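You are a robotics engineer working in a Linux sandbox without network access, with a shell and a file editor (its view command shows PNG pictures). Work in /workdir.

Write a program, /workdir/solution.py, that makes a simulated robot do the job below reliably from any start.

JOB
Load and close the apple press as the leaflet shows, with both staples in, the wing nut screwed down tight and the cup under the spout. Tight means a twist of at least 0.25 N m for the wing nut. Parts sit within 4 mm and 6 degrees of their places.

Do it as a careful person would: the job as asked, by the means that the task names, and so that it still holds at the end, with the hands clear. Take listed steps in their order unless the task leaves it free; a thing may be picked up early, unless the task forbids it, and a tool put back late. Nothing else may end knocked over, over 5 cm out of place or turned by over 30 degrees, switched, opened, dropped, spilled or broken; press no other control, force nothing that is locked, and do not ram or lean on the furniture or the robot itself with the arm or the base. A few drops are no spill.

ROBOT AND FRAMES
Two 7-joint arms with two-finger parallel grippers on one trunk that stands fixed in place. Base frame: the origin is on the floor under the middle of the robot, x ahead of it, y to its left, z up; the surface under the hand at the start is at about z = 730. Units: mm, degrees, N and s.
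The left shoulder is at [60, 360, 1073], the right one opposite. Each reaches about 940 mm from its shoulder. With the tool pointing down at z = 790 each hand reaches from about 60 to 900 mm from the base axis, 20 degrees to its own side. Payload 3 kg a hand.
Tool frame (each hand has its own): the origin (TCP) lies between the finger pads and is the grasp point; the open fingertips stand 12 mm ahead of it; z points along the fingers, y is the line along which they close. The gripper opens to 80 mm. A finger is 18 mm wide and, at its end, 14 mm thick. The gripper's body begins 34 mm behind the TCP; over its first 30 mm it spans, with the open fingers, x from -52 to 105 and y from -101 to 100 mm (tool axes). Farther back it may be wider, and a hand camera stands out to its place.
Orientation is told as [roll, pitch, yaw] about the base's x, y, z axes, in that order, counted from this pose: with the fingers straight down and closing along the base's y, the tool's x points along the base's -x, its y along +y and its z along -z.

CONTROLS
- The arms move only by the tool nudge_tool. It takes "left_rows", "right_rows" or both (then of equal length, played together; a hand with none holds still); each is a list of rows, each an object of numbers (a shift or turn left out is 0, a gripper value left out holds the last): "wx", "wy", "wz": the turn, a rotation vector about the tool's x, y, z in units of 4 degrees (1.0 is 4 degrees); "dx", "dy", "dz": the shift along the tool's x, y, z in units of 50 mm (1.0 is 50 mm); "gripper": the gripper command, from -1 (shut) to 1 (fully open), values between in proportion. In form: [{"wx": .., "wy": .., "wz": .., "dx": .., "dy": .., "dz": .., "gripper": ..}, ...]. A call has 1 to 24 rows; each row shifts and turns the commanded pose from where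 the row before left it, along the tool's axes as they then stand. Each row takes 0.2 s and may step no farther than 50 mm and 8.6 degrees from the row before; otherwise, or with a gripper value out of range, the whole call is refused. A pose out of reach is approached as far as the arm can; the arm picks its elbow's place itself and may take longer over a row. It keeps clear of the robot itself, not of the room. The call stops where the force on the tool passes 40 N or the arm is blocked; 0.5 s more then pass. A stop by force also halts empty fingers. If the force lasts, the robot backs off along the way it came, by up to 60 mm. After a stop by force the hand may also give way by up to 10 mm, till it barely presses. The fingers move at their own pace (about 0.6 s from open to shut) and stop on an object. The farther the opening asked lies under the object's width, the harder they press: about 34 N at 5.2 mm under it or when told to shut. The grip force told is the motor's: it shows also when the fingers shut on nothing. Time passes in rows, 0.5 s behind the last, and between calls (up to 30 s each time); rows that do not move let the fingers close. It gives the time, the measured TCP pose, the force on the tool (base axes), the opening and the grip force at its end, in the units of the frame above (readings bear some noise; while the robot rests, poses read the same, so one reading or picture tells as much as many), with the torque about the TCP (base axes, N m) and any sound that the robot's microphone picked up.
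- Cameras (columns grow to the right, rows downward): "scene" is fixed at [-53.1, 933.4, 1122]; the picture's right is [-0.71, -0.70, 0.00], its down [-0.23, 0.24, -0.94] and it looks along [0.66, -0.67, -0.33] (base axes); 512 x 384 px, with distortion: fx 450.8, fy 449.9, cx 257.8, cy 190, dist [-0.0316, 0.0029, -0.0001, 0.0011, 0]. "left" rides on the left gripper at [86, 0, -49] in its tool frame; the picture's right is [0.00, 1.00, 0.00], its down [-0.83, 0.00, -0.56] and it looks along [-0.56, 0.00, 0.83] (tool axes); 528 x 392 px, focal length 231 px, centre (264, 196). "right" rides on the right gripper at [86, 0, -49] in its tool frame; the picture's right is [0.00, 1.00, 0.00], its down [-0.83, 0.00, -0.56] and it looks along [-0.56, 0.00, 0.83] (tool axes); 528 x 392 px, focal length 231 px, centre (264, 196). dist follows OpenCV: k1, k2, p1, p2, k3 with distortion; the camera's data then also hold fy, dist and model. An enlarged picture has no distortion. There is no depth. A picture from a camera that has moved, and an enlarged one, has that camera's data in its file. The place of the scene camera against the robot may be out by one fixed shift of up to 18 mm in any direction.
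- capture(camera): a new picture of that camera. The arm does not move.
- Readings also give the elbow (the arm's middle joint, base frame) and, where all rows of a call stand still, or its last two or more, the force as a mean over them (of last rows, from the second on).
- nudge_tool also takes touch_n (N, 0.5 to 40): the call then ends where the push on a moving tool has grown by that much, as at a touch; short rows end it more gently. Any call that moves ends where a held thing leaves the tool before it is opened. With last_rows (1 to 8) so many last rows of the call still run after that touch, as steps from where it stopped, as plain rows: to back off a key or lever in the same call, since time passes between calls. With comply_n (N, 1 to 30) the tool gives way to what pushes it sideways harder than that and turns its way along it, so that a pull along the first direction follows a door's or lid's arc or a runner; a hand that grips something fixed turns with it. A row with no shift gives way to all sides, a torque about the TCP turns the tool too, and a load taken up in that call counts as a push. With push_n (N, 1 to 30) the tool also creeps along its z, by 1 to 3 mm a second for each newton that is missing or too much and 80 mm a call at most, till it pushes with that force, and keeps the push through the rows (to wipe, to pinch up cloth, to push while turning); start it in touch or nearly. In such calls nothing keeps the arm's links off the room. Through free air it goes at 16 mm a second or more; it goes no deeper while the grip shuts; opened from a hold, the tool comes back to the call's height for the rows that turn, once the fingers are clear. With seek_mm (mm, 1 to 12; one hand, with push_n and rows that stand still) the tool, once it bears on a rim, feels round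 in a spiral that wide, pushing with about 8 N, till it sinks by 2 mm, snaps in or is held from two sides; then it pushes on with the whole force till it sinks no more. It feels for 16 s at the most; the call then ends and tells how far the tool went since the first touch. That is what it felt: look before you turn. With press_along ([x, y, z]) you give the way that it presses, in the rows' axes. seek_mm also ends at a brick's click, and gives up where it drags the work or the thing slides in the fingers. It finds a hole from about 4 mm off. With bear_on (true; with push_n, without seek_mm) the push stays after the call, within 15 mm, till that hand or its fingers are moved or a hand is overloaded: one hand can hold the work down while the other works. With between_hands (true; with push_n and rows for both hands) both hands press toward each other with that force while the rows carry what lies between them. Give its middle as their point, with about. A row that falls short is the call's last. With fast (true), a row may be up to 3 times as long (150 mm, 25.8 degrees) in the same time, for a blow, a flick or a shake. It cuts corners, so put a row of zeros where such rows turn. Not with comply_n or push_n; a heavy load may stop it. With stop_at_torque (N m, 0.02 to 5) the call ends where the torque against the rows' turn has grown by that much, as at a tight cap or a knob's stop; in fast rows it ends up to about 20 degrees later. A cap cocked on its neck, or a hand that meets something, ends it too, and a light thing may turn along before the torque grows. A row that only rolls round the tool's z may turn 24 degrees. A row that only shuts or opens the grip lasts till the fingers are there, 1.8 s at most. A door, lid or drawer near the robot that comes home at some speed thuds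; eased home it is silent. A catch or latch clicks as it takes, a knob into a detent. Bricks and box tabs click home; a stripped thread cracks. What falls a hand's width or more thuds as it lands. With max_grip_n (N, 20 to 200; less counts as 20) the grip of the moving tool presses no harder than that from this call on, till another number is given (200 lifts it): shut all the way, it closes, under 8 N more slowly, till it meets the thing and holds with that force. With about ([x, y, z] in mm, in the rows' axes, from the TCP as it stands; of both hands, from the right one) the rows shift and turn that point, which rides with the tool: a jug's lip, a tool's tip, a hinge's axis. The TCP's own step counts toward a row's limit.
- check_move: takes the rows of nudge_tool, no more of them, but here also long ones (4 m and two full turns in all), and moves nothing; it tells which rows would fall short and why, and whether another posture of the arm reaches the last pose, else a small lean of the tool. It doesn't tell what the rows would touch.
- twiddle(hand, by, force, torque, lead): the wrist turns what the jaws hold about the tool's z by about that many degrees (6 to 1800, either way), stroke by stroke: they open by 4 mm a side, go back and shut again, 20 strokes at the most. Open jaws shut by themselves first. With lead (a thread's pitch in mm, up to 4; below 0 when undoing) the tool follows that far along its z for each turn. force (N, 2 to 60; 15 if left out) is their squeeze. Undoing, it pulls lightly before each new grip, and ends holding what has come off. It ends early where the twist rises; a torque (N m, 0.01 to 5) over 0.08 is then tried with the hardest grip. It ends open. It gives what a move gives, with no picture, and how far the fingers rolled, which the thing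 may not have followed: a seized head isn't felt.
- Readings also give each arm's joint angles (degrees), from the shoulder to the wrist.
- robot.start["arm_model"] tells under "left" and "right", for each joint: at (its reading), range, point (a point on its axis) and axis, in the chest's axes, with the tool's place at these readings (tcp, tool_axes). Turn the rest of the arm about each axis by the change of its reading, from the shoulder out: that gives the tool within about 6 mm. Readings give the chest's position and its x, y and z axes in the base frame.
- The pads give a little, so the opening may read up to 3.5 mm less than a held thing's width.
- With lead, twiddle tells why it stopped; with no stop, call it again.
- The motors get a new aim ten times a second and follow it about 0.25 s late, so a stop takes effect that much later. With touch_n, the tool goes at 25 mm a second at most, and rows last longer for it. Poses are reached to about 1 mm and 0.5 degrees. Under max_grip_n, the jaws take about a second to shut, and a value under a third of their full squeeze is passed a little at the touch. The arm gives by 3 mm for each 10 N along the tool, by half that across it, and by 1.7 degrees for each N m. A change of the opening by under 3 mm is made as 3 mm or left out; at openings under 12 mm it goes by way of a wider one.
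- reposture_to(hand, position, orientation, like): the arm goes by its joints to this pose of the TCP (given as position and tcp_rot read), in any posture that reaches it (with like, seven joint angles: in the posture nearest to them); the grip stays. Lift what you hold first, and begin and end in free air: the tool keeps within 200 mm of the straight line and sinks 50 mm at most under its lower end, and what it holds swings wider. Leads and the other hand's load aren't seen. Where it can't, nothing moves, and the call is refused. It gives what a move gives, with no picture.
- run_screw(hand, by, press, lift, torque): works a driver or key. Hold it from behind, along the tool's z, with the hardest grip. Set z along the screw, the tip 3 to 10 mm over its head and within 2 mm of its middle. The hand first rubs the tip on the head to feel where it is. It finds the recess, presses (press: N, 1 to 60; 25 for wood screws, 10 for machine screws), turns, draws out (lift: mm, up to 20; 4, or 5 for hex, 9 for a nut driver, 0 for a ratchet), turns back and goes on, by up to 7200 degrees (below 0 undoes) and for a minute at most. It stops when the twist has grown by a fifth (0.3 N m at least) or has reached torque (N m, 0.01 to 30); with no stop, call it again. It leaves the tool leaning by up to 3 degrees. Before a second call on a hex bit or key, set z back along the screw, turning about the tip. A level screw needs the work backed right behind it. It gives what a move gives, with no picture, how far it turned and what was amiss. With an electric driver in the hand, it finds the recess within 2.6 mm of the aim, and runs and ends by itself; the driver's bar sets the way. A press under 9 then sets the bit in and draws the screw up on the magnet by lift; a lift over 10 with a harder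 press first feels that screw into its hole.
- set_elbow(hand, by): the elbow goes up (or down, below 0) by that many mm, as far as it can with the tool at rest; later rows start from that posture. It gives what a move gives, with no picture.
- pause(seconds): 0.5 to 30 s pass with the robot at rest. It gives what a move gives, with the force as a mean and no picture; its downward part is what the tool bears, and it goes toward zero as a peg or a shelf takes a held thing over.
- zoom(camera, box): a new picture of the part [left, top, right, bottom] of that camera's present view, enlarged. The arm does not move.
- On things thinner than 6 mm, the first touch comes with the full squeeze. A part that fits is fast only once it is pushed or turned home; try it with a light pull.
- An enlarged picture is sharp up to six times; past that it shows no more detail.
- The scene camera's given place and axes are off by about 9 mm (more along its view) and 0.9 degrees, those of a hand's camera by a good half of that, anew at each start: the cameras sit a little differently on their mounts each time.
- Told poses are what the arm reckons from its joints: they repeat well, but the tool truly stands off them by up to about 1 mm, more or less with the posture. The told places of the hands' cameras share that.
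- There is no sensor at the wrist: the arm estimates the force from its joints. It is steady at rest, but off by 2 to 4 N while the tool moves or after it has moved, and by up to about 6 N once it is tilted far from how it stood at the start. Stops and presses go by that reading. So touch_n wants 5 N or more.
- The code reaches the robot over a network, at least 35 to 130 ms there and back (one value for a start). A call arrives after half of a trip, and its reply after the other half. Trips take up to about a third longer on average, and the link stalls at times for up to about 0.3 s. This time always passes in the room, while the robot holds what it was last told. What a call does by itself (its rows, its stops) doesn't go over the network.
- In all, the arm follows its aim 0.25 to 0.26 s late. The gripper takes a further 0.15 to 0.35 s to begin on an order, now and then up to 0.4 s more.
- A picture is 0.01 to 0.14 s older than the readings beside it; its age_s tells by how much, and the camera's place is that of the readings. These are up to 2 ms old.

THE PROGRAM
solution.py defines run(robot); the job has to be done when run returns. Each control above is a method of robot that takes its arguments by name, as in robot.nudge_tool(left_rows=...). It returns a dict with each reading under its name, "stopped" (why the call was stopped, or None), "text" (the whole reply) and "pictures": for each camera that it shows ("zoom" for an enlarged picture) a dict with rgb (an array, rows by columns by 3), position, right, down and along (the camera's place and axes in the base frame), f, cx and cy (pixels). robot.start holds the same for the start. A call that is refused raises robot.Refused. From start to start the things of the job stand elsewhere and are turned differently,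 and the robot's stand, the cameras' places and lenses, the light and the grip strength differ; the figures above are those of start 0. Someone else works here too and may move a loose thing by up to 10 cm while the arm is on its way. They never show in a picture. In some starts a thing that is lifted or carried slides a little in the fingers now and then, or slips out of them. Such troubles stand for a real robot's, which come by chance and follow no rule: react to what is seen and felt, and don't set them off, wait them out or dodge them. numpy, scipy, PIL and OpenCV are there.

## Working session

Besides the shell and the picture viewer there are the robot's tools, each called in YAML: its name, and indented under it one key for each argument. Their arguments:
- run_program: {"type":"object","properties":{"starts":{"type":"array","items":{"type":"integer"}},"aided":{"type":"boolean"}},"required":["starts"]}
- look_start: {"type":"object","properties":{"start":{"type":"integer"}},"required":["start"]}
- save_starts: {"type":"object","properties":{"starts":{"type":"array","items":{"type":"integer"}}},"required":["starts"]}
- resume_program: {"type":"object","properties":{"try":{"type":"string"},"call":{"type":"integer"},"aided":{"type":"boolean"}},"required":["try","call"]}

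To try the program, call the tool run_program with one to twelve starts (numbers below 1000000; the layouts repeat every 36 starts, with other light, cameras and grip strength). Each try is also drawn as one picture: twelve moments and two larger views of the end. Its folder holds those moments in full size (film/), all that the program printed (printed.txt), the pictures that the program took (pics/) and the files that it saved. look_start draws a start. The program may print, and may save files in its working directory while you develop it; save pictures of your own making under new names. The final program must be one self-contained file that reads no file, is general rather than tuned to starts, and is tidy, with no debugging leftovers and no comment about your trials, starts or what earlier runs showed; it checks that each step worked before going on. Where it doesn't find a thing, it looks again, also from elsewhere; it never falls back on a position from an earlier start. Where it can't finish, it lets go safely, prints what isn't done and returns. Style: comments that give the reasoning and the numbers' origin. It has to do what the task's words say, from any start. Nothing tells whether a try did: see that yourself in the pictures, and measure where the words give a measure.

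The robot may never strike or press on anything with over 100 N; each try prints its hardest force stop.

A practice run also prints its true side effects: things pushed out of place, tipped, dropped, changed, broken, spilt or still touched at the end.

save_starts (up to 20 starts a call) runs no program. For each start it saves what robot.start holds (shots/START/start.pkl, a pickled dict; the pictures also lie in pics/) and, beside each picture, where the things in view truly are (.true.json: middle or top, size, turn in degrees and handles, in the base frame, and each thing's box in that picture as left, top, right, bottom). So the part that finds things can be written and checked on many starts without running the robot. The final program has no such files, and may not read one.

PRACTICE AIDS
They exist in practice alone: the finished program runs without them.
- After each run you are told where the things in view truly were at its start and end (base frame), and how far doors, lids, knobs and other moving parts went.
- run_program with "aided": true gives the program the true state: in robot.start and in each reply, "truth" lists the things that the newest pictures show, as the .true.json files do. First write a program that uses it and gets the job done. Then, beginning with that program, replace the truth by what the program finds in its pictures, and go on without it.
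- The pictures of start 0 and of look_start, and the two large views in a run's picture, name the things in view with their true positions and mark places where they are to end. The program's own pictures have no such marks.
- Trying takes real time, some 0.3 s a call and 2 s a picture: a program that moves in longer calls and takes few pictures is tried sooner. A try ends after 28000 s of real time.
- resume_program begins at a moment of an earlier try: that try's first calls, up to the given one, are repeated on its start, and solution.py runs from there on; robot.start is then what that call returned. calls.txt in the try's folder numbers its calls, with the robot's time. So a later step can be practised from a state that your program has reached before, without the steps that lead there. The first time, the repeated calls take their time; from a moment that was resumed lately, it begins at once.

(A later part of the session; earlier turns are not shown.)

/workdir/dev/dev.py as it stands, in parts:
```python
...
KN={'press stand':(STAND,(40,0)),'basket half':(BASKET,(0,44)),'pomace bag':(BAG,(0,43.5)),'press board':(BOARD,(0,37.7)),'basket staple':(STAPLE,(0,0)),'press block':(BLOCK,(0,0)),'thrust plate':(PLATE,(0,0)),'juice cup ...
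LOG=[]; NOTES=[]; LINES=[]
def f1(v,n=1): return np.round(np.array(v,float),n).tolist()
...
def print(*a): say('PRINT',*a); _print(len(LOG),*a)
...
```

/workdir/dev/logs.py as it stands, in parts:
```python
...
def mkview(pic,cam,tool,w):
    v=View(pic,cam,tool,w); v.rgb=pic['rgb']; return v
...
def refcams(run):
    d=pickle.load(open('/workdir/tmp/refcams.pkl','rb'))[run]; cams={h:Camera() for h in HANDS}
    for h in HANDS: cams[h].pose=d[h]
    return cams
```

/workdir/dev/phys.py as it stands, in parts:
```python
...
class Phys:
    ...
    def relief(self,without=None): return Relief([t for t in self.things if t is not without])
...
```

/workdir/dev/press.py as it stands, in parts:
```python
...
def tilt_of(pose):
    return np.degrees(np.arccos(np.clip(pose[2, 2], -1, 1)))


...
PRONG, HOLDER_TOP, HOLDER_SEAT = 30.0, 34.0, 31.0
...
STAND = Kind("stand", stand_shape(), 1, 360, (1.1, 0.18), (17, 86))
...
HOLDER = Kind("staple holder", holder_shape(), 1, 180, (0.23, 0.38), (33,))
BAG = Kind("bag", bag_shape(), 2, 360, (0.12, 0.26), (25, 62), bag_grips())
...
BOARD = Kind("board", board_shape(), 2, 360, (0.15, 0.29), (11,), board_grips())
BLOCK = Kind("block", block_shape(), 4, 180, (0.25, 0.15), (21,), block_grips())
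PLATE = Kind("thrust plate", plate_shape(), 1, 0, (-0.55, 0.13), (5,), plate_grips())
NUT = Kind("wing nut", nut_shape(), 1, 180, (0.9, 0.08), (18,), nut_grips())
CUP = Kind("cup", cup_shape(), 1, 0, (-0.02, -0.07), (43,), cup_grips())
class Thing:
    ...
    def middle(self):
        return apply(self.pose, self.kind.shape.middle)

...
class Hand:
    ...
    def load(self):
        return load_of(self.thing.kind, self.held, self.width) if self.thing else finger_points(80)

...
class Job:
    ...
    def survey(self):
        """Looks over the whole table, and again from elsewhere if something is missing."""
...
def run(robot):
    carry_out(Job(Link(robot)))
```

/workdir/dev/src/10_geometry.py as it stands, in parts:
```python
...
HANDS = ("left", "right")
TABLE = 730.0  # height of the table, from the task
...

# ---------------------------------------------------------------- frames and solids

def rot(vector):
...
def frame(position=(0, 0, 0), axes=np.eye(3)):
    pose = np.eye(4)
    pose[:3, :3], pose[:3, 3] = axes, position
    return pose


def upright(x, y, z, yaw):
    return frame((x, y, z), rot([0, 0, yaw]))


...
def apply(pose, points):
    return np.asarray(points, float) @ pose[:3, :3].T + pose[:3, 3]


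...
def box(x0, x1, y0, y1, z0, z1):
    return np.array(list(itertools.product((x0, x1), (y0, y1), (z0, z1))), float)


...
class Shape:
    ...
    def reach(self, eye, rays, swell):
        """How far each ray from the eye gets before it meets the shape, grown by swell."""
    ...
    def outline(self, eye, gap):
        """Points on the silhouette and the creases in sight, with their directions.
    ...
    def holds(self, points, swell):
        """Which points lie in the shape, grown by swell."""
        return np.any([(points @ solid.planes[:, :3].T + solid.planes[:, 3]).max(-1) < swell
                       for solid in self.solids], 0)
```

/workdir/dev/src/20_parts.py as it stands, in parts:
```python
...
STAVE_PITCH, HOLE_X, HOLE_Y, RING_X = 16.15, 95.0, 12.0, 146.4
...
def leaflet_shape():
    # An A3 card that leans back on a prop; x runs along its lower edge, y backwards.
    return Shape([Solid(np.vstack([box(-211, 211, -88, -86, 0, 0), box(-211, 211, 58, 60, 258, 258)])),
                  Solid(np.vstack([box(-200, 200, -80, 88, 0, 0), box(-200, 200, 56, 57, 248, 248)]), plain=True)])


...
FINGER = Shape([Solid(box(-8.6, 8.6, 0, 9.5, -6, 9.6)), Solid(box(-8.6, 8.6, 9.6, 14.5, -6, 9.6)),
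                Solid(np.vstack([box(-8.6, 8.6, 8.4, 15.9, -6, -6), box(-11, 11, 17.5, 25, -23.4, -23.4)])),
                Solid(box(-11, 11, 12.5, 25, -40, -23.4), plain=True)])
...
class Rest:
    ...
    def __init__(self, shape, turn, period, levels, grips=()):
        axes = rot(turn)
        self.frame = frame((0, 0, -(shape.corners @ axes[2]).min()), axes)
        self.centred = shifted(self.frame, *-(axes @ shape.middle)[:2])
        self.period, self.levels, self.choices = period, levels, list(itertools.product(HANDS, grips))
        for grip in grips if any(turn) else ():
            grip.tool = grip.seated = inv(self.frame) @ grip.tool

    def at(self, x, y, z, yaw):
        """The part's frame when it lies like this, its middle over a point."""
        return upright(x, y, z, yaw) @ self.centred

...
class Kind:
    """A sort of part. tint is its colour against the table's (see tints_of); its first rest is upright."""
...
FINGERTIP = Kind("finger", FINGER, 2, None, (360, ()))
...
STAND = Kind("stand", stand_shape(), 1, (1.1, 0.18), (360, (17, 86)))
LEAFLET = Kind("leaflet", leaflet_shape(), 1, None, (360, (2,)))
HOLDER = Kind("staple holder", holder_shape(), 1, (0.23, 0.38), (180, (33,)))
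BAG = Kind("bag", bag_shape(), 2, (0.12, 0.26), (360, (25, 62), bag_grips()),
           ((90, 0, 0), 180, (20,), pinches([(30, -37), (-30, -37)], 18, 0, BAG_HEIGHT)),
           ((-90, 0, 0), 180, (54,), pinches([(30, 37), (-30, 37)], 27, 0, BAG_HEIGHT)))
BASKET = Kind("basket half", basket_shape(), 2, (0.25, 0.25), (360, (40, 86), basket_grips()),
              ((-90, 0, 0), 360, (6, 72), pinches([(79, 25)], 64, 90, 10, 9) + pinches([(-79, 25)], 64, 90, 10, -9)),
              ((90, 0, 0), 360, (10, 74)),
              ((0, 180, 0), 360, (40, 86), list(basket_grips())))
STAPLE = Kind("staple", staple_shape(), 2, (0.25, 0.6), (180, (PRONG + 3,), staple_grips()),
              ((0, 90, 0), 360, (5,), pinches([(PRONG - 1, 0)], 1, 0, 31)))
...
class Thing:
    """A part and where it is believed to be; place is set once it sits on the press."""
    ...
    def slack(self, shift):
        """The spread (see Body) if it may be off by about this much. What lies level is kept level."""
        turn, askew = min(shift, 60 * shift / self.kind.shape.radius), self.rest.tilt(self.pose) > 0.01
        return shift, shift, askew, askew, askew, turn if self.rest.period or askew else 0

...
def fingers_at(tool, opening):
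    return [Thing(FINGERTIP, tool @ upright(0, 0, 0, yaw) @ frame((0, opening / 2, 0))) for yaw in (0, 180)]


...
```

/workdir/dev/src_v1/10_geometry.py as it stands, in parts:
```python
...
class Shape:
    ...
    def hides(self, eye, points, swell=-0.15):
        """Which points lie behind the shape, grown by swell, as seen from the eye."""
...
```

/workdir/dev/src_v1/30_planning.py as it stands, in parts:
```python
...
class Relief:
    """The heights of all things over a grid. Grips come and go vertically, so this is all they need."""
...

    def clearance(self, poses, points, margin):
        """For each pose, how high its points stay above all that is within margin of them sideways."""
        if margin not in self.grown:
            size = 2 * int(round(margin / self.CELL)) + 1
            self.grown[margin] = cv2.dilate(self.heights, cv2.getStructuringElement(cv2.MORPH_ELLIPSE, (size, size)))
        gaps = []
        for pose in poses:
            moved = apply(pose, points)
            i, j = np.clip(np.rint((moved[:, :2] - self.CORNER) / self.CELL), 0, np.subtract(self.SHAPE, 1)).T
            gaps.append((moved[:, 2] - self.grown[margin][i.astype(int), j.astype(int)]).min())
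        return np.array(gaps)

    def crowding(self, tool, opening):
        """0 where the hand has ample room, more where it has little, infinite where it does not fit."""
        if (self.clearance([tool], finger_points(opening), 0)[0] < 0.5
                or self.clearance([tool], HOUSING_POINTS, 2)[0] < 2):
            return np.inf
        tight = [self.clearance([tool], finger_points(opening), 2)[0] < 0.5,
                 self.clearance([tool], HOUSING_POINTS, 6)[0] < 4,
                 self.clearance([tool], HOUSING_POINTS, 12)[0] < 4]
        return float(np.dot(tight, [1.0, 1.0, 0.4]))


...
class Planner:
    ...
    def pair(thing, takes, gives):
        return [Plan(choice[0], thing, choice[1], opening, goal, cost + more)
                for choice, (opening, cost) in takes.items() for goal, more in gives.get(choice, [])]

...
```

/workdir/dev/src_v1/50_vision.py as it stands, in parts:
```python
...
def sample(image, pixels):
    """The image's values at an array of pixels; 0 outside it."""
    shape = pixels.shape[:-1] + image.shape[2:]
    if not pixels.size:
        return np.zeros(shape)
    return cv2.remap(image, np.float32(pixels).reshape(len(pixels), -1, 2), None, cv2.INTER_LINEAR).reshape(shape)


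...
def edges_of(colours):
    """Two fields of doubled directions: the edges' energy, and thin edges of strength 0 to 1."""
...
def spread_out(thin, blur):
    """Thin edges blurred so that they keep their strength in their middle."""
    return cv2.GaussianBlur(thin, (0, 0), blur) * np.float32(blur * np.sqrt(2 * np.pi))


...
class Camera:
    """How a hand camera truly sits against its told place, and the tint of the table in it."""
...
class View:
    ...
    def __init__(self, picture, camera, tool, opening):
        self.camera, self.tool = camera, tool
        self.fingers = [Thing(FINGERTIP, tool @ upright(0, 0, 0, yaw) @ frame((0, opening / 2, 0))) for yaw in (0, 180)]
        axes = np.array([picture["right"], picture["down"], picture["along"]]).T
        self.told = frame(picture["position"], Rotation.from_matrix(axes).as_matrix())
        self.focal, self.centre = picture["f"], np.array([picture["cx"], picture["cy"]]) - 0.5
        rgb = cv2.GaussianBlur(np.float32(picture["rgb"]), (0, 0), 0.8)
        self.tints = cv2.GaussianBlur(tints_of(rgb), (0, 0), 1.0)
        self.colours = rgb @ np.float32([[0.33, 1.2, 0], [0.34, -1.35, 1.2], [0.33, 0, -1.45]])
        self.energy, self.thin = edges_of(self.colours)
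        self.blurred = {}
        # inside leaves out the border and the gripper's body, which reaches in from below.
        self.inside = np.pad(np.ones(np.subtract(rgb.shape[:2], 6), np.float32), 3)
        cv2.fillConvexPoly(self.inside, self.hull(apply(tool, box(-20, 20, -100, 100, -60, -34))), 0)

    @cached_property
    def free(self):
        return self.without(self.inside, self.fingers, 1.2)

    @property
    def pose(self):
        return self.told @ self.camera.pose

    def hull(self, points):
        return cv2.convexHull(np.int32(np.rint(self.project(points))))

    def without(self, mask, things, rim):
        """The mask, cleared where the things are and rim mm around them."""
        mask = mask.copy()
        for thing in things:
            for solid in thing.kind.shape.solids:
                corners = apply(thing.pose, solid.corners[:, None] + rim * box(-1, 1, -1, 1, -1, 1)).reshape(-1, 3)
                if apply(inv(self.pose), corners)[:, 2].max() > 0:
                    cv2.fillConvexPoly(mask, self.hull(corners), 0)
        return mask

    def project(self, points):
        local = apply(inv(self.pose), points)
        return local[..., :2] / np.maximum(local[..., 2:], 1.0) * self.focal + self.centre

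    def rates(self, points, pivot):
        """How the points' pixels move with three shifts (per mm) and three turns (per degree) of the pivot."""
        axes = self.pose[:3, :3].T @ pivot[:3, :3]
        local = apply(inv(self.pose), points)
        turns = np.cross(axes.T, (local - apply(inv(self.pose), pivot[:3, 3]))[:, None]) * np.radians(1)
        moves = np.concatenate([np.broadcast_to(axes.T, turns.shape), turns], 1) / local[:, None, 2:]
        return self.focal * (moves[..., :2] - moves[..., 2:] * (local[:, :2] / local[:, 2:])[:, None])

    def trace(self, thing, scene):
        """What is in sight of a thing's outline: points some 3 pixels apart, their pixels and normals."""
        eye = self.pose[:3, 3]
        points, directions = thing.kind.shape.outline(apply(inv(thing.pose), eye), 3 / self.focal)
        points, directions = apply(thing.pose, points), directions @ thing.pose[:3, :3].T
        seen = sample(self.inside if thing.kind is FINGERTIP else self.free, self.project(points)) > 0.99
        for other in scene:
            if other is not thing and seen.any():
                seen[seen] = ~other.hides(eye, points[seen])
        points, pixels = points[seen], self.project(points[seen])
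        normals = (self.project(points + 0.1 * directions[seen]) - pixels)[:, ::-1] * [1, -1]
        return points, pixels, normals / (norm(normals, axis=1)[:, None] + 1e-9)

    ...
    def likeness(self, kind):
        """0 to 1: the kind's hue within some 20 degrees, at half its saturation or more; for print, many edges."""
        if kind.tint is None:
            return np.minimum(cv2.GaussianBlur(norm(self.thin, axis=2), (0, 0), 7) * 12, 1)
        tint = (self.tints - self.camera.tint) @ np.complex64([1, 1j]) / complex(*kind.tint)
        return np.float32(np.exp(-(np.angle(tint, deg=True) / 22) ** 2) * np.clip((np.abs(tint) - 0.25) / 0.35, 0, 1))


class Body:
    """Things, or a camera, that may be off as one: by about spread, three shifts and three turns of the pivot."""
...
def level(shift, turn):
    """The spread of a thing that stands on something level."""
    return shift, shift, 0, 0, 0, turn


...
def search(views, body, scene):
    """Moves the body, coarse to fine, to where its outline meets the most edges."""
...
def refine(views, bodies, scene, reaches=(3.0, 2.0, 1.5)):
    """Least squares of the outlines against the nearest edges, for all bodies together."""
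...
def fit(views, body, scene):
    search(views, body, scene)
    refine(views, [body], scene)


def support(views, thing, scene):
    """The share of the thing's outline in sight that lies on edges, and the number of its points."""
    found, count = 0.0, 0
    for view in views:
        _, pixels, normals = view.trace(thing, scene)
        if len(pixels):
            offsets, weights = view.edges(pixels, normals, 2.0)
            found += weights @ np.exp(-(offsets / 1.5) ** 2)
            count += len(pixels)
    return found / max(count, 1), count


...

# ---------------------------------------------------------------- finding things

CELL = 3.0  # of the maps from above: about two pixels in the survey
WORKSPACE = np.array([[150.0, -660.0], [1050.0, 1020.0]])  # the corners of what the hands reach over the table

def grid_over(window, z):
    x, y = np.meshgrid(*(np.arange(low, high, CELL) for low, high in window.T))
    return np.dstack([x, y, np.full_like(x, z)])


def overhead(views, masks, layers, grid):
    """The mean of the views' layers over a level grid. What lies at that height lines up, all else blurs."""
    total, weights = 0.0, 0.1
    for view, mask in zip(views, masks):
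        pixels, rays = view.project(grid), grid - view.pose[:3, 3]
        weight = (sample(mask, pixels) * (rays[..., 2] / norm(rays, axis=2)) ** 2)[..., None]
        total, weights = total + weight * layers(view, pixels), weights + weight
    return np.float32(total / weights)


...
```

```bash
cd /workdir && python3 - <<'E'
p='/workdir/dev/src/20_parts.py'; s=open(p).read()
s=s.replace("((90, 0, 0), 180, (20,)","((90, 0, 0), 360, (20,)").replace("((-90, 0, 0), 180, (54,)","((-90, 0, 0), 360, (54,)")
s=s.replace('''        self.period, self.levels, self.choices = period, levels, list(itertools.product(HANDS, grips))
''','''        self.period, self.yaws, self.levels = period, range(0, period or 10, 10), levels
        self.choices = list(itertools.product(HANDS, grips))
''')
s=s.replace('''LEAFLET = Kind("leaflet", leaflet_shape(), 1, None, (360, (2,)))
''','''LEAFLET = Kind("leaflet", leaflet_shape(), 1, None, (360, (2,)))
LEAFLET.upright.yaws = range(-120, -55, 5)  # it faces its reader
''')
open(p,'w').write(s)

p='/workdir/dev/src/50_vision.py'; s=open(p).read()
s=s.replace('''        self.camera, self.tool = camera, tool
        self.fingers = [Thing(FINGERTIP, tool @ upright(0, 0, 0, yaw) @ frame((0, opening / 2, 0))) for yaw in (0, 180)]
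''','''        self.camera, self.tool, self.fingers = camera, tool, fingers_at(tool, opening)
''')
s=s.replace('''        self.blurred = {}
''','''        self.blurred, self.likenesses = {}, {}
''')
a=s.index("    @cached_property\n    def free"); b=s.index("    def project(self")
s=s[:a]+'''    @cached_property
    def free(self):
        """The part of the picture that is inside and not behind the fingers."""
        mask = self.inside.copy()
        for finger in self.fingers:
            for solid in FINGER.solids:
                corners = solid.corners[:, None] + 1.2 * box(-1, 1, -1, 1, -1, 1)
                cv2.fillConvexPoly(mask, self.hull(apply(finger.pose, corners.reshape(-1, 3))), 0)
        return mask

    @property
    def pose(self):
        return self.told @ self.camera.pose

    def hull(self, points):
        return cv2.convexHull(np.int32(np.rint(self.project(points))))

    def depths(self, things):
        """For each pixel how far off the nearest of the things is; 0 where the view is not free."""
        pixels = np.mgrid[:self.free.shape[0]:2, :self.free.shape[1]:2][::-1].transpose(1, 2, 0) + 0.5
        rays = np.dstack([(pixels - self.centre) / self.focal, np.ones(pixels.shape[:2])]) @ self.pose[:3, :3].T
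        rays = (rays / norm(rays, axis=2, keepdims=True)).reshape(-1, 3)
        depths = np.min([np.full(len(rays), FAR)] + [thing.reach(self.pose[:3, 3], rays) for thing in things], 0)
        return self.free * cv2.resize(np.float32(depths).reshape(pixels.shape[:2]), self.free.shape[::-1], interpolation=0)

    def sees(self, points, scene, mask):
        """Which points lie within the mask and behind nothing of the scene."""
        seen, eye = sample(mask, self.project(points)) > 0.99, self.pose[:3, 3]
        distance = norm(points - eye, axis=1)
        rays = (points - eye) / distance[:, None]
        for thing in scene:
            if seen.any():
                seen[seen] = thing.reach(eye, rays[seen]) > distance[seen] - 0.4
        return seen

'''+s[b:]
s=s.replace('''        eye = self.pose[:3, 3]
        points, directions = thing.kind.shape.outline(apply(inv(thing.pose), eye), 3 / self.focal)
        points, directions = apply(thing.pose, points), directions @ thing.pose[:3, :3].T
        seen = sample(self.inside if thing.kind is FINGERTIP else self.free, self.project(points)) > 0.99
        for other in scene:
            if other is not thing and seen.any():
                seen[seen] = ~other.hides(eye, points[seen])
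''','''        points, directions = thing.kind.shape.outline(apply(inv(thing.pose), self.pose[:3, 3]), 3 / self.focal)
        points, directions = apply(thing.pose, points), directions @ thing.pose[:3, :3].T
        seen = self.sees(points, besides(scene, thing), self.inside if thing.kind is FINGERTIP else self.free)
''')
s=s.replace('''        if kind.tint is None:
            return np.minimum(cv2.GaussianBlur(norm(self.thin, axis=2), (0, 0), 7) * 12, 1)
        tint = (self.tints - self.camera.tint) @ np.complex64([1, 1j]) / complex(*kind.tint)
        return np.float32(np.exp(-(np.angle(tint, deg=True) / 22) ** 2) * np.clip((np.abs(tint) - 0.25) / 0.35, 0, 1))
''','''        if kind not in self.likenesses and kind.tint is None:
            self.likenesses[kind] = np.minimum(cv2.GaussianBlur(norm(self.thin, axis=2), (0, 0), 7) * 12, 1)
        elif kind not in self.likenesses:
            tint = (self.tints - self.camera.tint) @ np.complex64([1, 1j]) / complex(*kind.tint)
            hue, saturation = np.angle(tint, deg=True) / 22, (np.abs(tint) - 0.25) / 0.35
            self.likenesses[kind] = np.float32(np.exp(-hue ** 2) * np.clip(saturation, 0, 1))
        return self.likenesses[kind]
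''')
s=s.replace('''DRAWS = ''','''FAR = 5000.0  # the depth of a pixel that shows nothing known
DRAWS = ''')
a=s.index("def support(views, thing, scene):"); b=s.index("# ---------------------------------------------------------------- finding things")
s=s[:a]+'''def support(views, things, scene):
    """The share of the things' outlines in sight that lies on edges, and the number of their points."""
    found, count = 0.0, 0
    for view, thing in itertools.product(views, things):
        _, pixels, normals = view.trace(thing, scene)
        if len(pixels):
            offsets, weights = view.edges(pixels, normals, 2.0)
            found += weights @ np.exp(-(offsets / 1.5) ** 2)
            count += len(pixels)
    return found / max(count, 1), count


def locate(views, things, scene, spreads, pivot=None, starts=None, least=25):
    """Fits things that move as one and tells the support of the fit; None with no more than least points in sight.

    It tries each of the spreads from each start of the first thing. A later fit has to be clearly
    better than an earlier one, the more so the fewer points it rests on and the farther it went.
    """
    kept, own = things[0].pose, [inv(things[0].pose) @ thing.pose for thing in things]
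    best, result = -np.inf, None

    def put(pose):
        for thing, relative in zip(things, own):
            thing.pose = pose @ relative

    for spread, start in itertools.product(spreads, starts or [kept]):
        put(start)
        body = Body(things, spread, pivot)
        fit(views, body, scene)
        share, count = support(views, things, scene)
        merit = share - 0.006 * body.moved @ body.moved
        if count > least and merit > best + 0.04 + 4 / count:
            best, result, kept = merit, share, things[0].pose
    put(kept)
    return result


'''+s[b:]
a=s.index("def overhead(views, masks, layers, grid):")
s=s[:a]+'''def overhead(views, depths, layers, grid):
    """The mean of the views' layers over a level grid. What lies at that height lines up, all else blurs."""
    total, weights = 0.0, 0.1
    for view, depth in zip(views, depths):
        pixels, rays = view.project(grid), grid - view.pose[:3, 3]
        distance = norm(rays, axis=2)
        weight = ((sample(depth, pixels) > distance) * (rays[..., 2] / distance) ** 2)[..., None]
        total, weights = total + weight * layers(view, pixels), weights + weight
    return np.float32(total / weights)


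def table_tint(views):
    """Most of what the survey sees in the middle of the workspace is bare table."""
    grid = grid_over(WORKSPACE + [[150, 310], [-150, -420]], TABLE)
    return np.median(np.vstack([sample(view.tints, view.project(grid))[sample(view.free, view.project(grid)) > 0]
                                for view in views]), 0)


def table_outline(views):
    """The hull of the largest patch that has the table's tint."""
    grid = grid_over(WORKSPACE, TABLE)
    bare = overhead(views, [view.depths([]) for view in views], lambda view, pixels: norm(
        sample(view.tints, pixels) - view.camera.tint, axis=2, keepdims=True) < 0.06, grid)[..., 0] > 0.6
    bare = cv2.morphologyEx(np.uint8(bare), cv2.MORPH_OPEN, np.ones((7, 7)))
    patches = cv2.findContours(bare, cv2.RETR_EXTERNAL, cv2.CHAIN_APPROX_SIMPLE)[0]
    return cv2.convexHull(max(patches, key=cv2.contourArea))[:, 0] * CELL + WORKSPACE[0]


def stencil(kind, pose, z):
    """A section of the part to match against maps of its colour and of edges; a perfect match gives 2."""
    size = CELL * int(kind.shape.radius / CELL + 5)
    grid = grid_over(np.array([[-size, -size], [size + 1, size + 1]]), z)
    inside = np.float32(kind.shape.holds(apply(inv(pose), grid), 1.2))
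    around = cv2.dilate(inside, np.ones((7, 7))) - cv2.dilate(inside, np.ones((3, 3)))
    rim = edges_of(cv2.GaussianBlur(inside, (0, 0), 0.8)[..., None].repeat(3, 2))[0]
    return np.dstack([inside / inside.sum() - 0.6 * around / around.sum(), rim / norm(rim, axis=2).sum()])


def overlap(first, second):
    """Whether the first thing would reach into the second."""
    return second.kind.shape.holds(apply(inv(second.pose) @ first.pose, first.kind.points), -1.5).mean() > 0.06


class Finder:
    """Looks in some views for a kind of part besides the known things, within a window of the table."""

    STEP = 8.0  # between the heights at which a fallen part is looked for

    def __init__(self, views, kind, known, table, window):
        self.views, self.kind, self.known, self.window = views, kind, known, window
        self.depths, self.relief, self.maps = [view.depths(known) for view in views], Relief(known), {}
        grid = grid_over(window, TABLE)
        inside = cv2.fillConvexPoly(np.zeros(grid.shape[:2], np.uint8), np.int32((table - window[0]) / CELL), 1)
        self.inside = cv2.erode(inside, np.ones((7, 7)))[..., None]
        self.floor = np.float32(self.relief.under(grid, 0) - TABLE)

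    def map_at(self, z):
        """The part's colour and the edges at a height above the table."""
        def layers(view, pixels):
            edges = spread_out(edges_of(sample(view.colours, pixels))[1], 1.2)
            return np.dstack([sample(view.likeness(self.kind), pixels), edges])

        z = 2 * round(z / 2)
        if z not in self.maps:
            self.maps[z] = self.inside * overhead(self.views, self.depths, layers, grid_over(self.window, TABLE + z))
        return self.maps[z]

    def guesses(self, rest, lifts, count):
        """The likeliest frames of the part in this rest, lifted off the table by one of the lifts."""
        stencils = [[stencil(self.kind, rest.at(0, 0, 0, yaw), z) for yaw in rest.yaws] for z in rest.levels]
        border = len(stencils[0][0]) // 2
        # A part can only lie as high as something near it holds it up.
        highest = cv2.dilate(self.floor, cv2.getStructuringElement(cv2.MORPH_ELLIPSE, (2 * border - 9,) * 2))
        scores, heights = np.zeros((2, len(rest.yaws), *self.floor.shape), np.float32)
        for lift in lifts:
            maps = [cv2.copyMakeBorder(self.map_at(lift + z), *[border] * 4, cv2.BORDER_CONSTANT) for z in rest.levels]
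            score = np.mean([[cv2.matchTemplate(one, each, cv2.TM_CCORR) for each in turned]
                             for one, turned in zip(maps, stencils)], 0) * (lift < highest + self.STEP / 2)
            heights[score > scores], scores = lift, np.maximum(score, scores)
        for _ in range(count):
            turn, row, column = best = np.unravel_index(scores.argmax(), scores.shape)
            yield rest.at(*(self.window[0] + CELL * np.array([column, row])), TABLE + heights[best], rest.yaws[turn])
            turns = np.arange(turn - 4, turn + 5) % len(scores)
            scores[turns, max(row - 6, 0):row + 7, max(column - 6, 0):column + 7] = 0

    def level_fits(self, pose):
        guess = Thing(self.kind, pose)
        turn = 6 if guess.rest.period else 0
        search(self.views, Body([guess], level(5 + self.kind.shape.radius / 15, turn)), self.known)
        # A basket half also matches well when it is turned by one stave.
        for staves in (0, 1, -1) if guess.rest is BASKET.upright else (0,):
            thing = Thing(self.kind, guess.pose @ upright(0, 0, 0, staves * STAVE_PITCH))
            refine(self.views, [Body([thing], level(4, turn))], self.known)
            yield thing

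    def free_fit(self, pose):
        thing = Thing(self.kind, pose)
        for spread in ((5, 5, 6, 14, 14, 8), (3, 3, 3, 5, 5, 4)):
            fit(self.views, Body([thing], spread), self.known)
        return thing

    def merit(self, thing):
        """Mainly the outline's support, and the share of the surface in sight that has the right colour."""
        share, count = support(self.views, [thing], self.known)
        points = apply(thing.pose, self.kind.points)
        colours = np.concatenate([sample(view.likeness(self.kind), view.project(points[view.sees(points, self.known, view.free)]))
                                  for view in self.views])
        return share * count / (count + 15) + 0.4 * colours.sum() / (len(colours) + 1)

    def held_up(self, thing):
        """Whether the thing lies on something, and not in it."""
        gap = self.relief.clearance([thing.pose], self.kind.points, 4)[0]
        return gap < 5 and apply(thing.pose, self.kind.shape.corners)[:, 2].min() > TABLE - 5

    def candidates(self, seats, fallen):
        for pose in seats:
            thing = Thing(self.kind, pose)
            refine(self.views, [Body([thing], thing.slack(2))], self.known)
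            yield thing, 0.0
        for rest in self.kind.rests if fallen else self.kind.rests[:1]:
            if rest is not STAPLE.upright:
                for pose in self.guesses(rest, [0], 4 if fallen else 2 * self.kind.count + 4):
                    yield from ((thing, 0.0) for thing in self.level_fits(pose))
            if fallen:
                for pose in self.guesses(rest, np.arange(0, self.floor.max() + self.STEP, self.STEP), 8):
                    if self.held_up(thing := self.free_fit(pose)):
                        yield thing, 0.06

    def find(self, seats=(), fallen=False):
        """The parts in sight, the surest first: upright on the table or at one of the seats, or if fallen, anyhow."""
        ranked = [(self.merit(thing) - doubt, thing) for thing, doubt in self.candidates(seats, fallen)]
        found = []
        for merit, thing in sorted(ranked, key=lambda pair: -pair[0]):
            if merit > FOUND and not any(overlap(thing, other) for other in self.known + found):
                found.append(thing)
        return found
'''
s=s.replace('''WORKSPACE = ''','''FOUND = 0.8
WORKSPACE = ''')
open(p,'w').write(s)

p='/workdir/dev/src/10_geometry.py'; s=open(p).read()
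s=s.replace('''# ---------------------------------------------------------------- frames and solids
''','''def besides(things, *left_out):
    return [thing for thing in things if thing not in left_out]


# ---------------------------------------------------------------- frames and solids
''')
open(p,'w').write(s)

p='/workdir/dev/src/30_planning.py'; s=open(p).read()
a=s.index("    def clearance(self, poses, points, margin):"); b=s.index("    def crowding(self")
s=s[:a]+'''    def under(self, points, margin):
        """The greatest height within margin of each point, sideways."""
        if margin not in self.grown:
            size = 2 * int(round(margin / self.CELL)) + 1
            self.grown[margin] = cv2.dilate(self.heights, cv2.getStructuringElement(cv2.MORPH_ELLIPSE, (size, size)))
        cells = np.clip(np.rint((points[..., :2] - self.CORNER) / self.CELL), 0, np.subtract(self.SHAPE, 1)).astype(int)
        return self.grown[margin][cells[..., 0], cells[..., 1]]

    def clearance(self, poses, points, margin):
        """For each pose, how high its points stay above all that is within margin of them sideways."""
        return np.array([(moved[:, 2] - self.under(moved, margin)).min() for moved in (apply(pose, points) for pose in poses)])

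'''+s[b:]
open(p,'w').write(s)
E
./dev/build.sh dev/dev.py; python3 -c "
import sys; sys.path.insert(0,'dev'); import press" && echo ok; cat dev/build.sh
```

```text
ok
#!/bin/bash
cd /workdir; cat dev/src/*.py > dev/press.py; cat dev/press.py $1 > solution.py; python3 -m py_compile solution.py
```

```bash
cd /workdir && export OMP_NUM_THREADS=1 OPENBLAS_NUM_THREADS=1 && python3 - <<'E'
p='/workdir/dev/src/50_vision.py'; s=open(p).read()
s=s.replace('''        return self.free * cv2.resize(np.float32(depths).reshape(pixels.shape[:2]), self.free.shape[::-1], interpolation=0)
''','''        depths = cv2.resize(np.float32(depths).reshape(pixels.shape[:2]), self.free.shape[::-1], interpolation=0)
        return self.free * cv2.erode(depths, np.ones((3, 3)))
''')
s=s.replace('''            maps = [cv2.copyMakeBorder(self.map_at(lift + z), *[border] * 4, cv2.BORDER_CONSTANT) for z in rest.levels]
''','''            room = (self.floor < lift + self.STEP)[..., None]
            maps = [cv2.copyMakeBorder(room * self.map_at(lift + z), *[border] * 4, cv2.BORDER_CONSTANT) for z in rest.levels]
''')
open(p,'w').write(s)
E
./dev/build.sh dev/dev.py
cat >> dev/logs.py <<'E'
KINDS={k.name:k for k in (STAND,LEAFLET,HOLDER,BAG,BASKET,STAPLE,BOARD,BLOCK,PLATE,NUT,CUP)}
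def view_at(LOG,n,cams=None):
    "n = note of the 019+ format"
    pic=dict(LOG[n[0]-1][2]['pictures'][n[1]]); pic['rgb']=cv2.imdecode(pic['rgb'],1)
    if cams: cam=cams[n[1]]
    else: cam=Camera(); cam.pose,cam.tint=n[4],n[5]
    v=mkview(pic,cam,n[2],n[3]); v.truth=LOG[n[0]-1][2].get('truth',[]); v.call=n[0]; return v
def scene_at(n):
    th=[]
    for name,pose,placed in n[6]:
        t=Thing(KINDS[name],pose.copy()); t.place=placed or None; th.append(t)
    return th
def cams_at(NOTES,call=1e9):
    cams={}
    for n in NOTES:
        if n[5] is not None and (n[0]<=call or n[1] not in cams): c=cams[n[1]]=Camera(); c.pose,c.tint=n[4].copy(),n[5]
    return cams
def terr(th,truth):
    c=[t for t in truth if t['name'] in KN and KN[t['name']][0] is th.kind]
    if not c: return None
    m=apply(th.pose,(*KN[c[0]['name']][1],th.kind.shape.middle[2])); t=min(c,key=lambda t:norm(t['centre']-m))
    return f1(m-t['centre']),round(tilt_of(th.pose)),t['tilt']
E
cat > tmp/f1.py <<'E'
import sys,time; sys.path.insert(0,'/workdir/dev')
from logs import *
import press
def first(run):
    d=load(run); LOG,NOTES=d[:2]
    if run.startswith('018'):
        cams=refcams(run); pics,_=survey(LOG,NOTES); views=[mkview(p,cams[h],T,w) for h,p,T,w in pics]
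        for h in HANDS: cams[h].tint=table_tint([v for v in views if v.camera is cams[h]])
        truth=sum([LOG[n[0]-1][2]['truth'] for n in NOTES if n[1]=='survey'],[])
    else:
        cams=cams_at(NOTES)
        if 'right' not in cams: return
        views=[view_at(LOG,n,cams) for n in NOTES[:10]]; truth=sum([v.truth for v in views],[])
    table=table_outline(views); known=[]; t0=time.time(); out=[]
    for kind in (STAND, PLATE, NUT, BOARD, LEAFLET, HOLDER, BASKET, BAG, BLOCK, CUP, STAPLE):
        F=Finder(views,kind,known,table,WORKSPACE)
        seats=[h.pose@frame((0,s*HOLDER_SEAT,HOLDER_TOP-PRONG)) for h in known if h.kind is HOLDER for s in (1,-1,0)] if kind is STAPLE else []
        ranked=sorted([(F.merit(t)-d,support(views,[t],known)[0],t) for t,d in F.candidates(seats,False)],key=lambda p:-p[0])
        found=[]; ms=[]
        for m,sh,t in ranked:
            if not any(overlap(t,o) for o in known+found): found.append(t); ms.append((m,sh))
        good=found[:kind.count]; known+=good
        bad=[e for e in (terr(t,truth) for t in good) if e and norm(e[0])>5 and kind is not HOLDER and kind is not LEAFLET]
        out.append(f"{kind.name.split()[-1]} {ms[kind.count-1][0]:.2f}({ms[kind.count-1][1]:.2f})/"+(f"{ms[kind.count][0]:.2f}({ms[kind.count][1]:.2f})" if len(ms)>kind.count else '-')+(f' BAD{bad}' if bad else ''))
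    print(run,round(time.time()-t0),' '.join(out),flush=True)
for r in sys.argv[1:]: first(r)
E
(python3 tmp/f1.py 018_start40 018_start41 018_start42 018_start43 > tmp/o1.txt 2>&1 &) ; python3 tmp/f1.py 018_start44 018_start45 018_start47 018_start48 > tmp/o2.txt 2>&1; sleep 20; cat tmp/o1.txt tmp/o2.txt
```

```text
Traceback (most recent call last):
  File "/workdir/tmp/f1.py", line 26, in <module>
    for r in sys.argv[1:]: first(r)
                           ~~~~~^^^
  File "/workdir/tmp/f1.py", line 24, in first
    out.append(f"{kind.name.split()[-1]} {ms[kind.count-1][0]:.2f}({ms[kind.count-1][1]:.2f})/"+(f"{ms[kind.count][0]:.2f}({ms[kind.count][1]:.2f})" if len(ms)>kind.count else '-')+(f' BAD{bad}' if bad else ''))
                                          ~~^^^^^^^^^^^^^^
IndexError: list index out of range
Traceback (most recent call last):
  File "/workdir/tmp/f1.py", line 26, in <module>
    for r in sys.argv[1:]: first(r)
                           ~~~~~^^^
  File "/workdir/tmp/f1.py", line 24, in first
    out.append(f"{kind.name.split()[-1]} {ms[kind.count-1][0]:.2f}({ms[kind.count-1][1]:.2f})/"+(f"{ms[kind.count][0]:.2f}({ms[kind.count][1]:.2f})" if len(ms)>kind.count else '-')+(f' BAD{bad}' if bad else ''))
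                                          ~~^^^^^^^^^^^^^^
IndexError: list index out of range
```

```bash
cd /workdir; wc -l dev/src/*.py dev/src_v1/*.py dev/*.py; cat dev/src/00*.py dev/src/10*.py
```

```text
   200 dev/src/10_geometry.py
   329 dev/src/20_parts.py
   380 dev/src/30_planning.py
   116 dev/src/40_hands.py
   421 dev/src/50_vision.py
   389 dev/src/60_job.py
   197 dev/src_v1/10_geometry.py
   274 dev/src_v1/20_parts.py
   380 dev/src_v1/30_planning.py
   116 dev/src_v1/40_hands.py
   342 dev/src_v1/50_vision.py
   389 dev/src_v1/60_job.py
    74 dev/dev.py
    23 dev/e1.py
    28 dev/exp_hand.py
    81 dev/geo.py
    13 dev/lay.py
    56 dev/lib0.py
    73 dev/logs.py
    82 dev/meas.py
   132 dev/phys.py
  1835 dev/press.py
    32 dev/shapefit.py
  5962 total
"""Loads and closes the apple press with two arms, guided by the hand cameras.

The parts are found in a survey of the table and measured by fitting solid models to
the edges in the pictures. A planner picks hand and grip for each part; the screw
stands high above most places, so the hand mostly has to lean. A part that no grip
takes straight to its place is put down on a free spot first. Each part is looked at
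before the grip, in the hand, and in its place. Units: mm, degrees, N.
"""
import itertools
from collections import Counter
from dataclasses import dataclass, replace
from functools import cached_property

import cv2
import numpy as np
from numpy.linalg import inv, norm
from scipy.ndimage import maximum_filter1d
from scipy.spatial import ConvexHull, cKDTree
from scipy.spatial.transform import Rotation

HANDS = ("left", "right")
TABLE = 730.0  # height of the table, from the task


class Trouble(Exception):
    """A step did not work; the text tells what was seen or felt."""


class Lost(Trouble):
    """A thing has to be looked for anew."""

    def __init__(self, thing, how="is no longer where it was"):
        super().__init__(f"the {thing.kind.name} {how}")
        self.thing = thing


def besides(things, *left_out):
    return [thing for thing in things if thing not in left_out]


# ---------------------------------------------------------------- frames and solids

def rot(vector):
    return Rotation.from_rotvec(vector, degrees=True).as_matrix()


def rotvec(matrix):
    return Rotation.from_matrix(matrix).as_rotvec(degrees=True)


def frame(position=(0, 0, 0), axes=np.eye(3)):
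    pose = np.eye(4)
    pose[:3, :3], pose[:3, 3] = axes, position
    return pose


def upright(x, y, z, yaw):
    return frame((x, y, z), rot([0, 0, yaw]))


def twist(step):
    """The frame for three shifts and three turns."""
    return frame(step[:3], rot(step[3:6]))


def apply(pose, points):
    return np.asarray(points, float) @ pose[:3, :3].T + pose[:3, 3]


def shifted(pose, x=0.0, y=0.0, z=0.0):
    return frame((x, y, z)) @ pose


def at_height(pose, z):
    return shifted(pose, z=z - pose[2, 3])


def yaw_of(pose):
    return np.degrees(np.arctan2(pose[1, 0] - pose[0, 1], pose[0, 0] + pose[1, 1]))


def tilt_of(pose):
    return np.degrees(np.arccos(np.clip(pose[2, 2], -1, 1)))


def wrap(angle, period=360.0):
    return (angle + period / 2) % period - period / 2


def between(start, end, share):
    turn = rot(share * rotvec(end[:3, :3] @ start[:3, :3].T))
    return frame(start[:3, 3] + share * (end[:3, 3] - start[:3, 3]), turn @ start[:3, :3])


def apart(first, second):
    """Distance and angle between two frames."""
    return norm(first[:3, 3] - second[:3, 3]), norm(rotvec(first[:3, :3].T @ second[:3, :3]))


def box(x0, x1, y0, y1, z0, z1):
    return np.array(list(itertools.product((x0, x1), (y0, y1), (z0, z1))), float)


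def arc(radius, z, first, last, count, x=0.0, y=0.0):
    angle = np.radians(np.linspace(first, last, count))
    return np.c_[x + radius * np.cos(angle), y + radius * np.sin(angle), np.full(count, float(z))]


def circle(radius, z, x=0.0, y=0.0, count=36):
    return arc(radius, z, 0, 360 - 360 / count, count, x, y)


def lathe(profile, x=0.0, y=0.0, count=36):
    return np.vstack([circle(radius, z, x, y, count) for radius, z in profile])


def segment(radius, chord, z, count=19):
    """The outline of the part of a disc that lies beyond y = chord."""
    first = np.degrees(np.arcsin(chord / radius))
    return arc(radius, z, first, 180 - first, count)


class Solid:
    """The convex hull of some points; a plain one hides things but shows no edges."""

    def __init__(self, points, plain=False):
        hull = ConvexHull(points)
        faces = hull.equations
        self.corners = hull.points[hull.vertices]
        self.triangles = hull.points[hull.simplices]
        self.planes = faces[np.unique(np.round(faces, 4), axis=0, return_index=True)[1]]
        self.middle = self.corners.mean(0)
        self.radius = norm(self.corners - self.middle, axis=1).max()
        edges = [[*hull.points[np.delete(hull.simplices[i], k)], faces[i, :3], faces[j, :3]]
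                 for i in range(len(faces)) for k, j in enumerate(hull.neighbors[i])
                 if j > i and faces[i, :3] @ faces[j, :3] < 0.99999 and not plain]
        self.edges = np.array(edges).reshape(-1, 4, 3)  # two ends, two face normals

    def surface(self, gap):
        """Points all over the solid, about gap apart."""
        points = []
        for a, b, c in self.triangles:
            count = int(np.ceil(max(norm(a - b), norm(b - c), norm(c - a)) / gap)) * 2
            i, j = np.tril_indices(count + 1)
            points.append(a + np.outer(i, b - a) / count + np.outer(j, c - b) / count)
        points = np.vstack([self.corners] + points)
        keep = np.unique(np.round(points / gap), axis=0, return_index=True)[1]
        return points[np.union1d(keep, np.arange(len(self.corners)))]


class Shape:
    """Convex solids, and closed lines drawn on their level faces (holes, rims, the cup's ring)."""

    def __init__(self, solids, lines=()):
        self.solids = solids
        self.corners = np.vstack([solid.corners for solid in solids])
        self.middle = (self.corners.min(0) + self.corners.max(0)) / 2
        self.radius = norm(self.corners - self.middle, axis=1).max()
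        drawn = [np.stack([line, np.roll(line, 1, 0), 0 * line + [0, 0, 1], 0 * line], 1) for line in lines]
        self.edges = np.vstack([solid.edges for solid in solids] + drawn)

    def surface(self, gap):
        return np.vstack([solid.surface(gap) for solid in self.solids])

    def reach(self, eye, rays, swell):
        """How far each ray from the eye gets before it meets the shape, grown by swell."""
        reach = np.full(len(rays), np.inf)
        for solid in self.solids:
            middle = solid.middle - eye
            near = np.flatnonzero(middle @ middle - (rays @ middle) ** 2 < (solid.radius + 5) ** 2)
            if len(near):
                slope = rays[near] @ solid.planes[:, :3].T + 1e-12
                cuts = (swell - solid.planes[:, :3] @ eye - solid.planes[:, 3]) / slope
                enters = np.where(slope < 0, cuts, 0).max(1)
                leaves = np.where(slope > 0, cuts, np.inf).min(1)
                reach[near] = np.minimum(reach[near], np.where(enters < leaves, enters, np.inf))
        return reach

    def outline(self, eye, gap):
        """Points on the silhouette and the creases in sight, with their directions.

        They are gap radians apart as seen from the eye, or more where that gives over 600.
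        """
        a, b, first, second = self.edges.transpose(1, 0, 2)
        front, back = ((eye - a) * first).sum(1) > 0, ((eye - a) * second).sum(1) > 0
        shown = (front != back) | (front & ((first * second).sum(1) < 0.5))
        a, b = a[shown], b[shown]
        length = norm(np.cross(a - eye, b - eye), axis=1) / (((a + b) / 2 - eye) ** 2).sum(1)
        ends = np.cumsum(length)
        along = np.arange(gap / 2, ends[-1], max(gap, ends[-1] / 600))
        k = np.searchsorted(ends, along)
        points = b[k] - (b - a)[k] * ((ends[k] - along) / length[k])[:, None]
        distance = norm(points - eye, axis=1)
        seen = self.reach(eye, (points - eye) / distance[:, None], -0.15) > distance - 0.4
        return points[seen], ((b - a) / norm(b - a, axis=1)[:, None])[k[seen]]

    def holds(self, points, swell):
        """Which points lie in the shape, grown by swell."""
        return np.any([(points @ solid.planes[:, :3].T + solid.planes[:, 3]).max(-1) < swell
                       for solid in self.solids], 0)cat: 'dev/src/00*.py': No such file or directory
```

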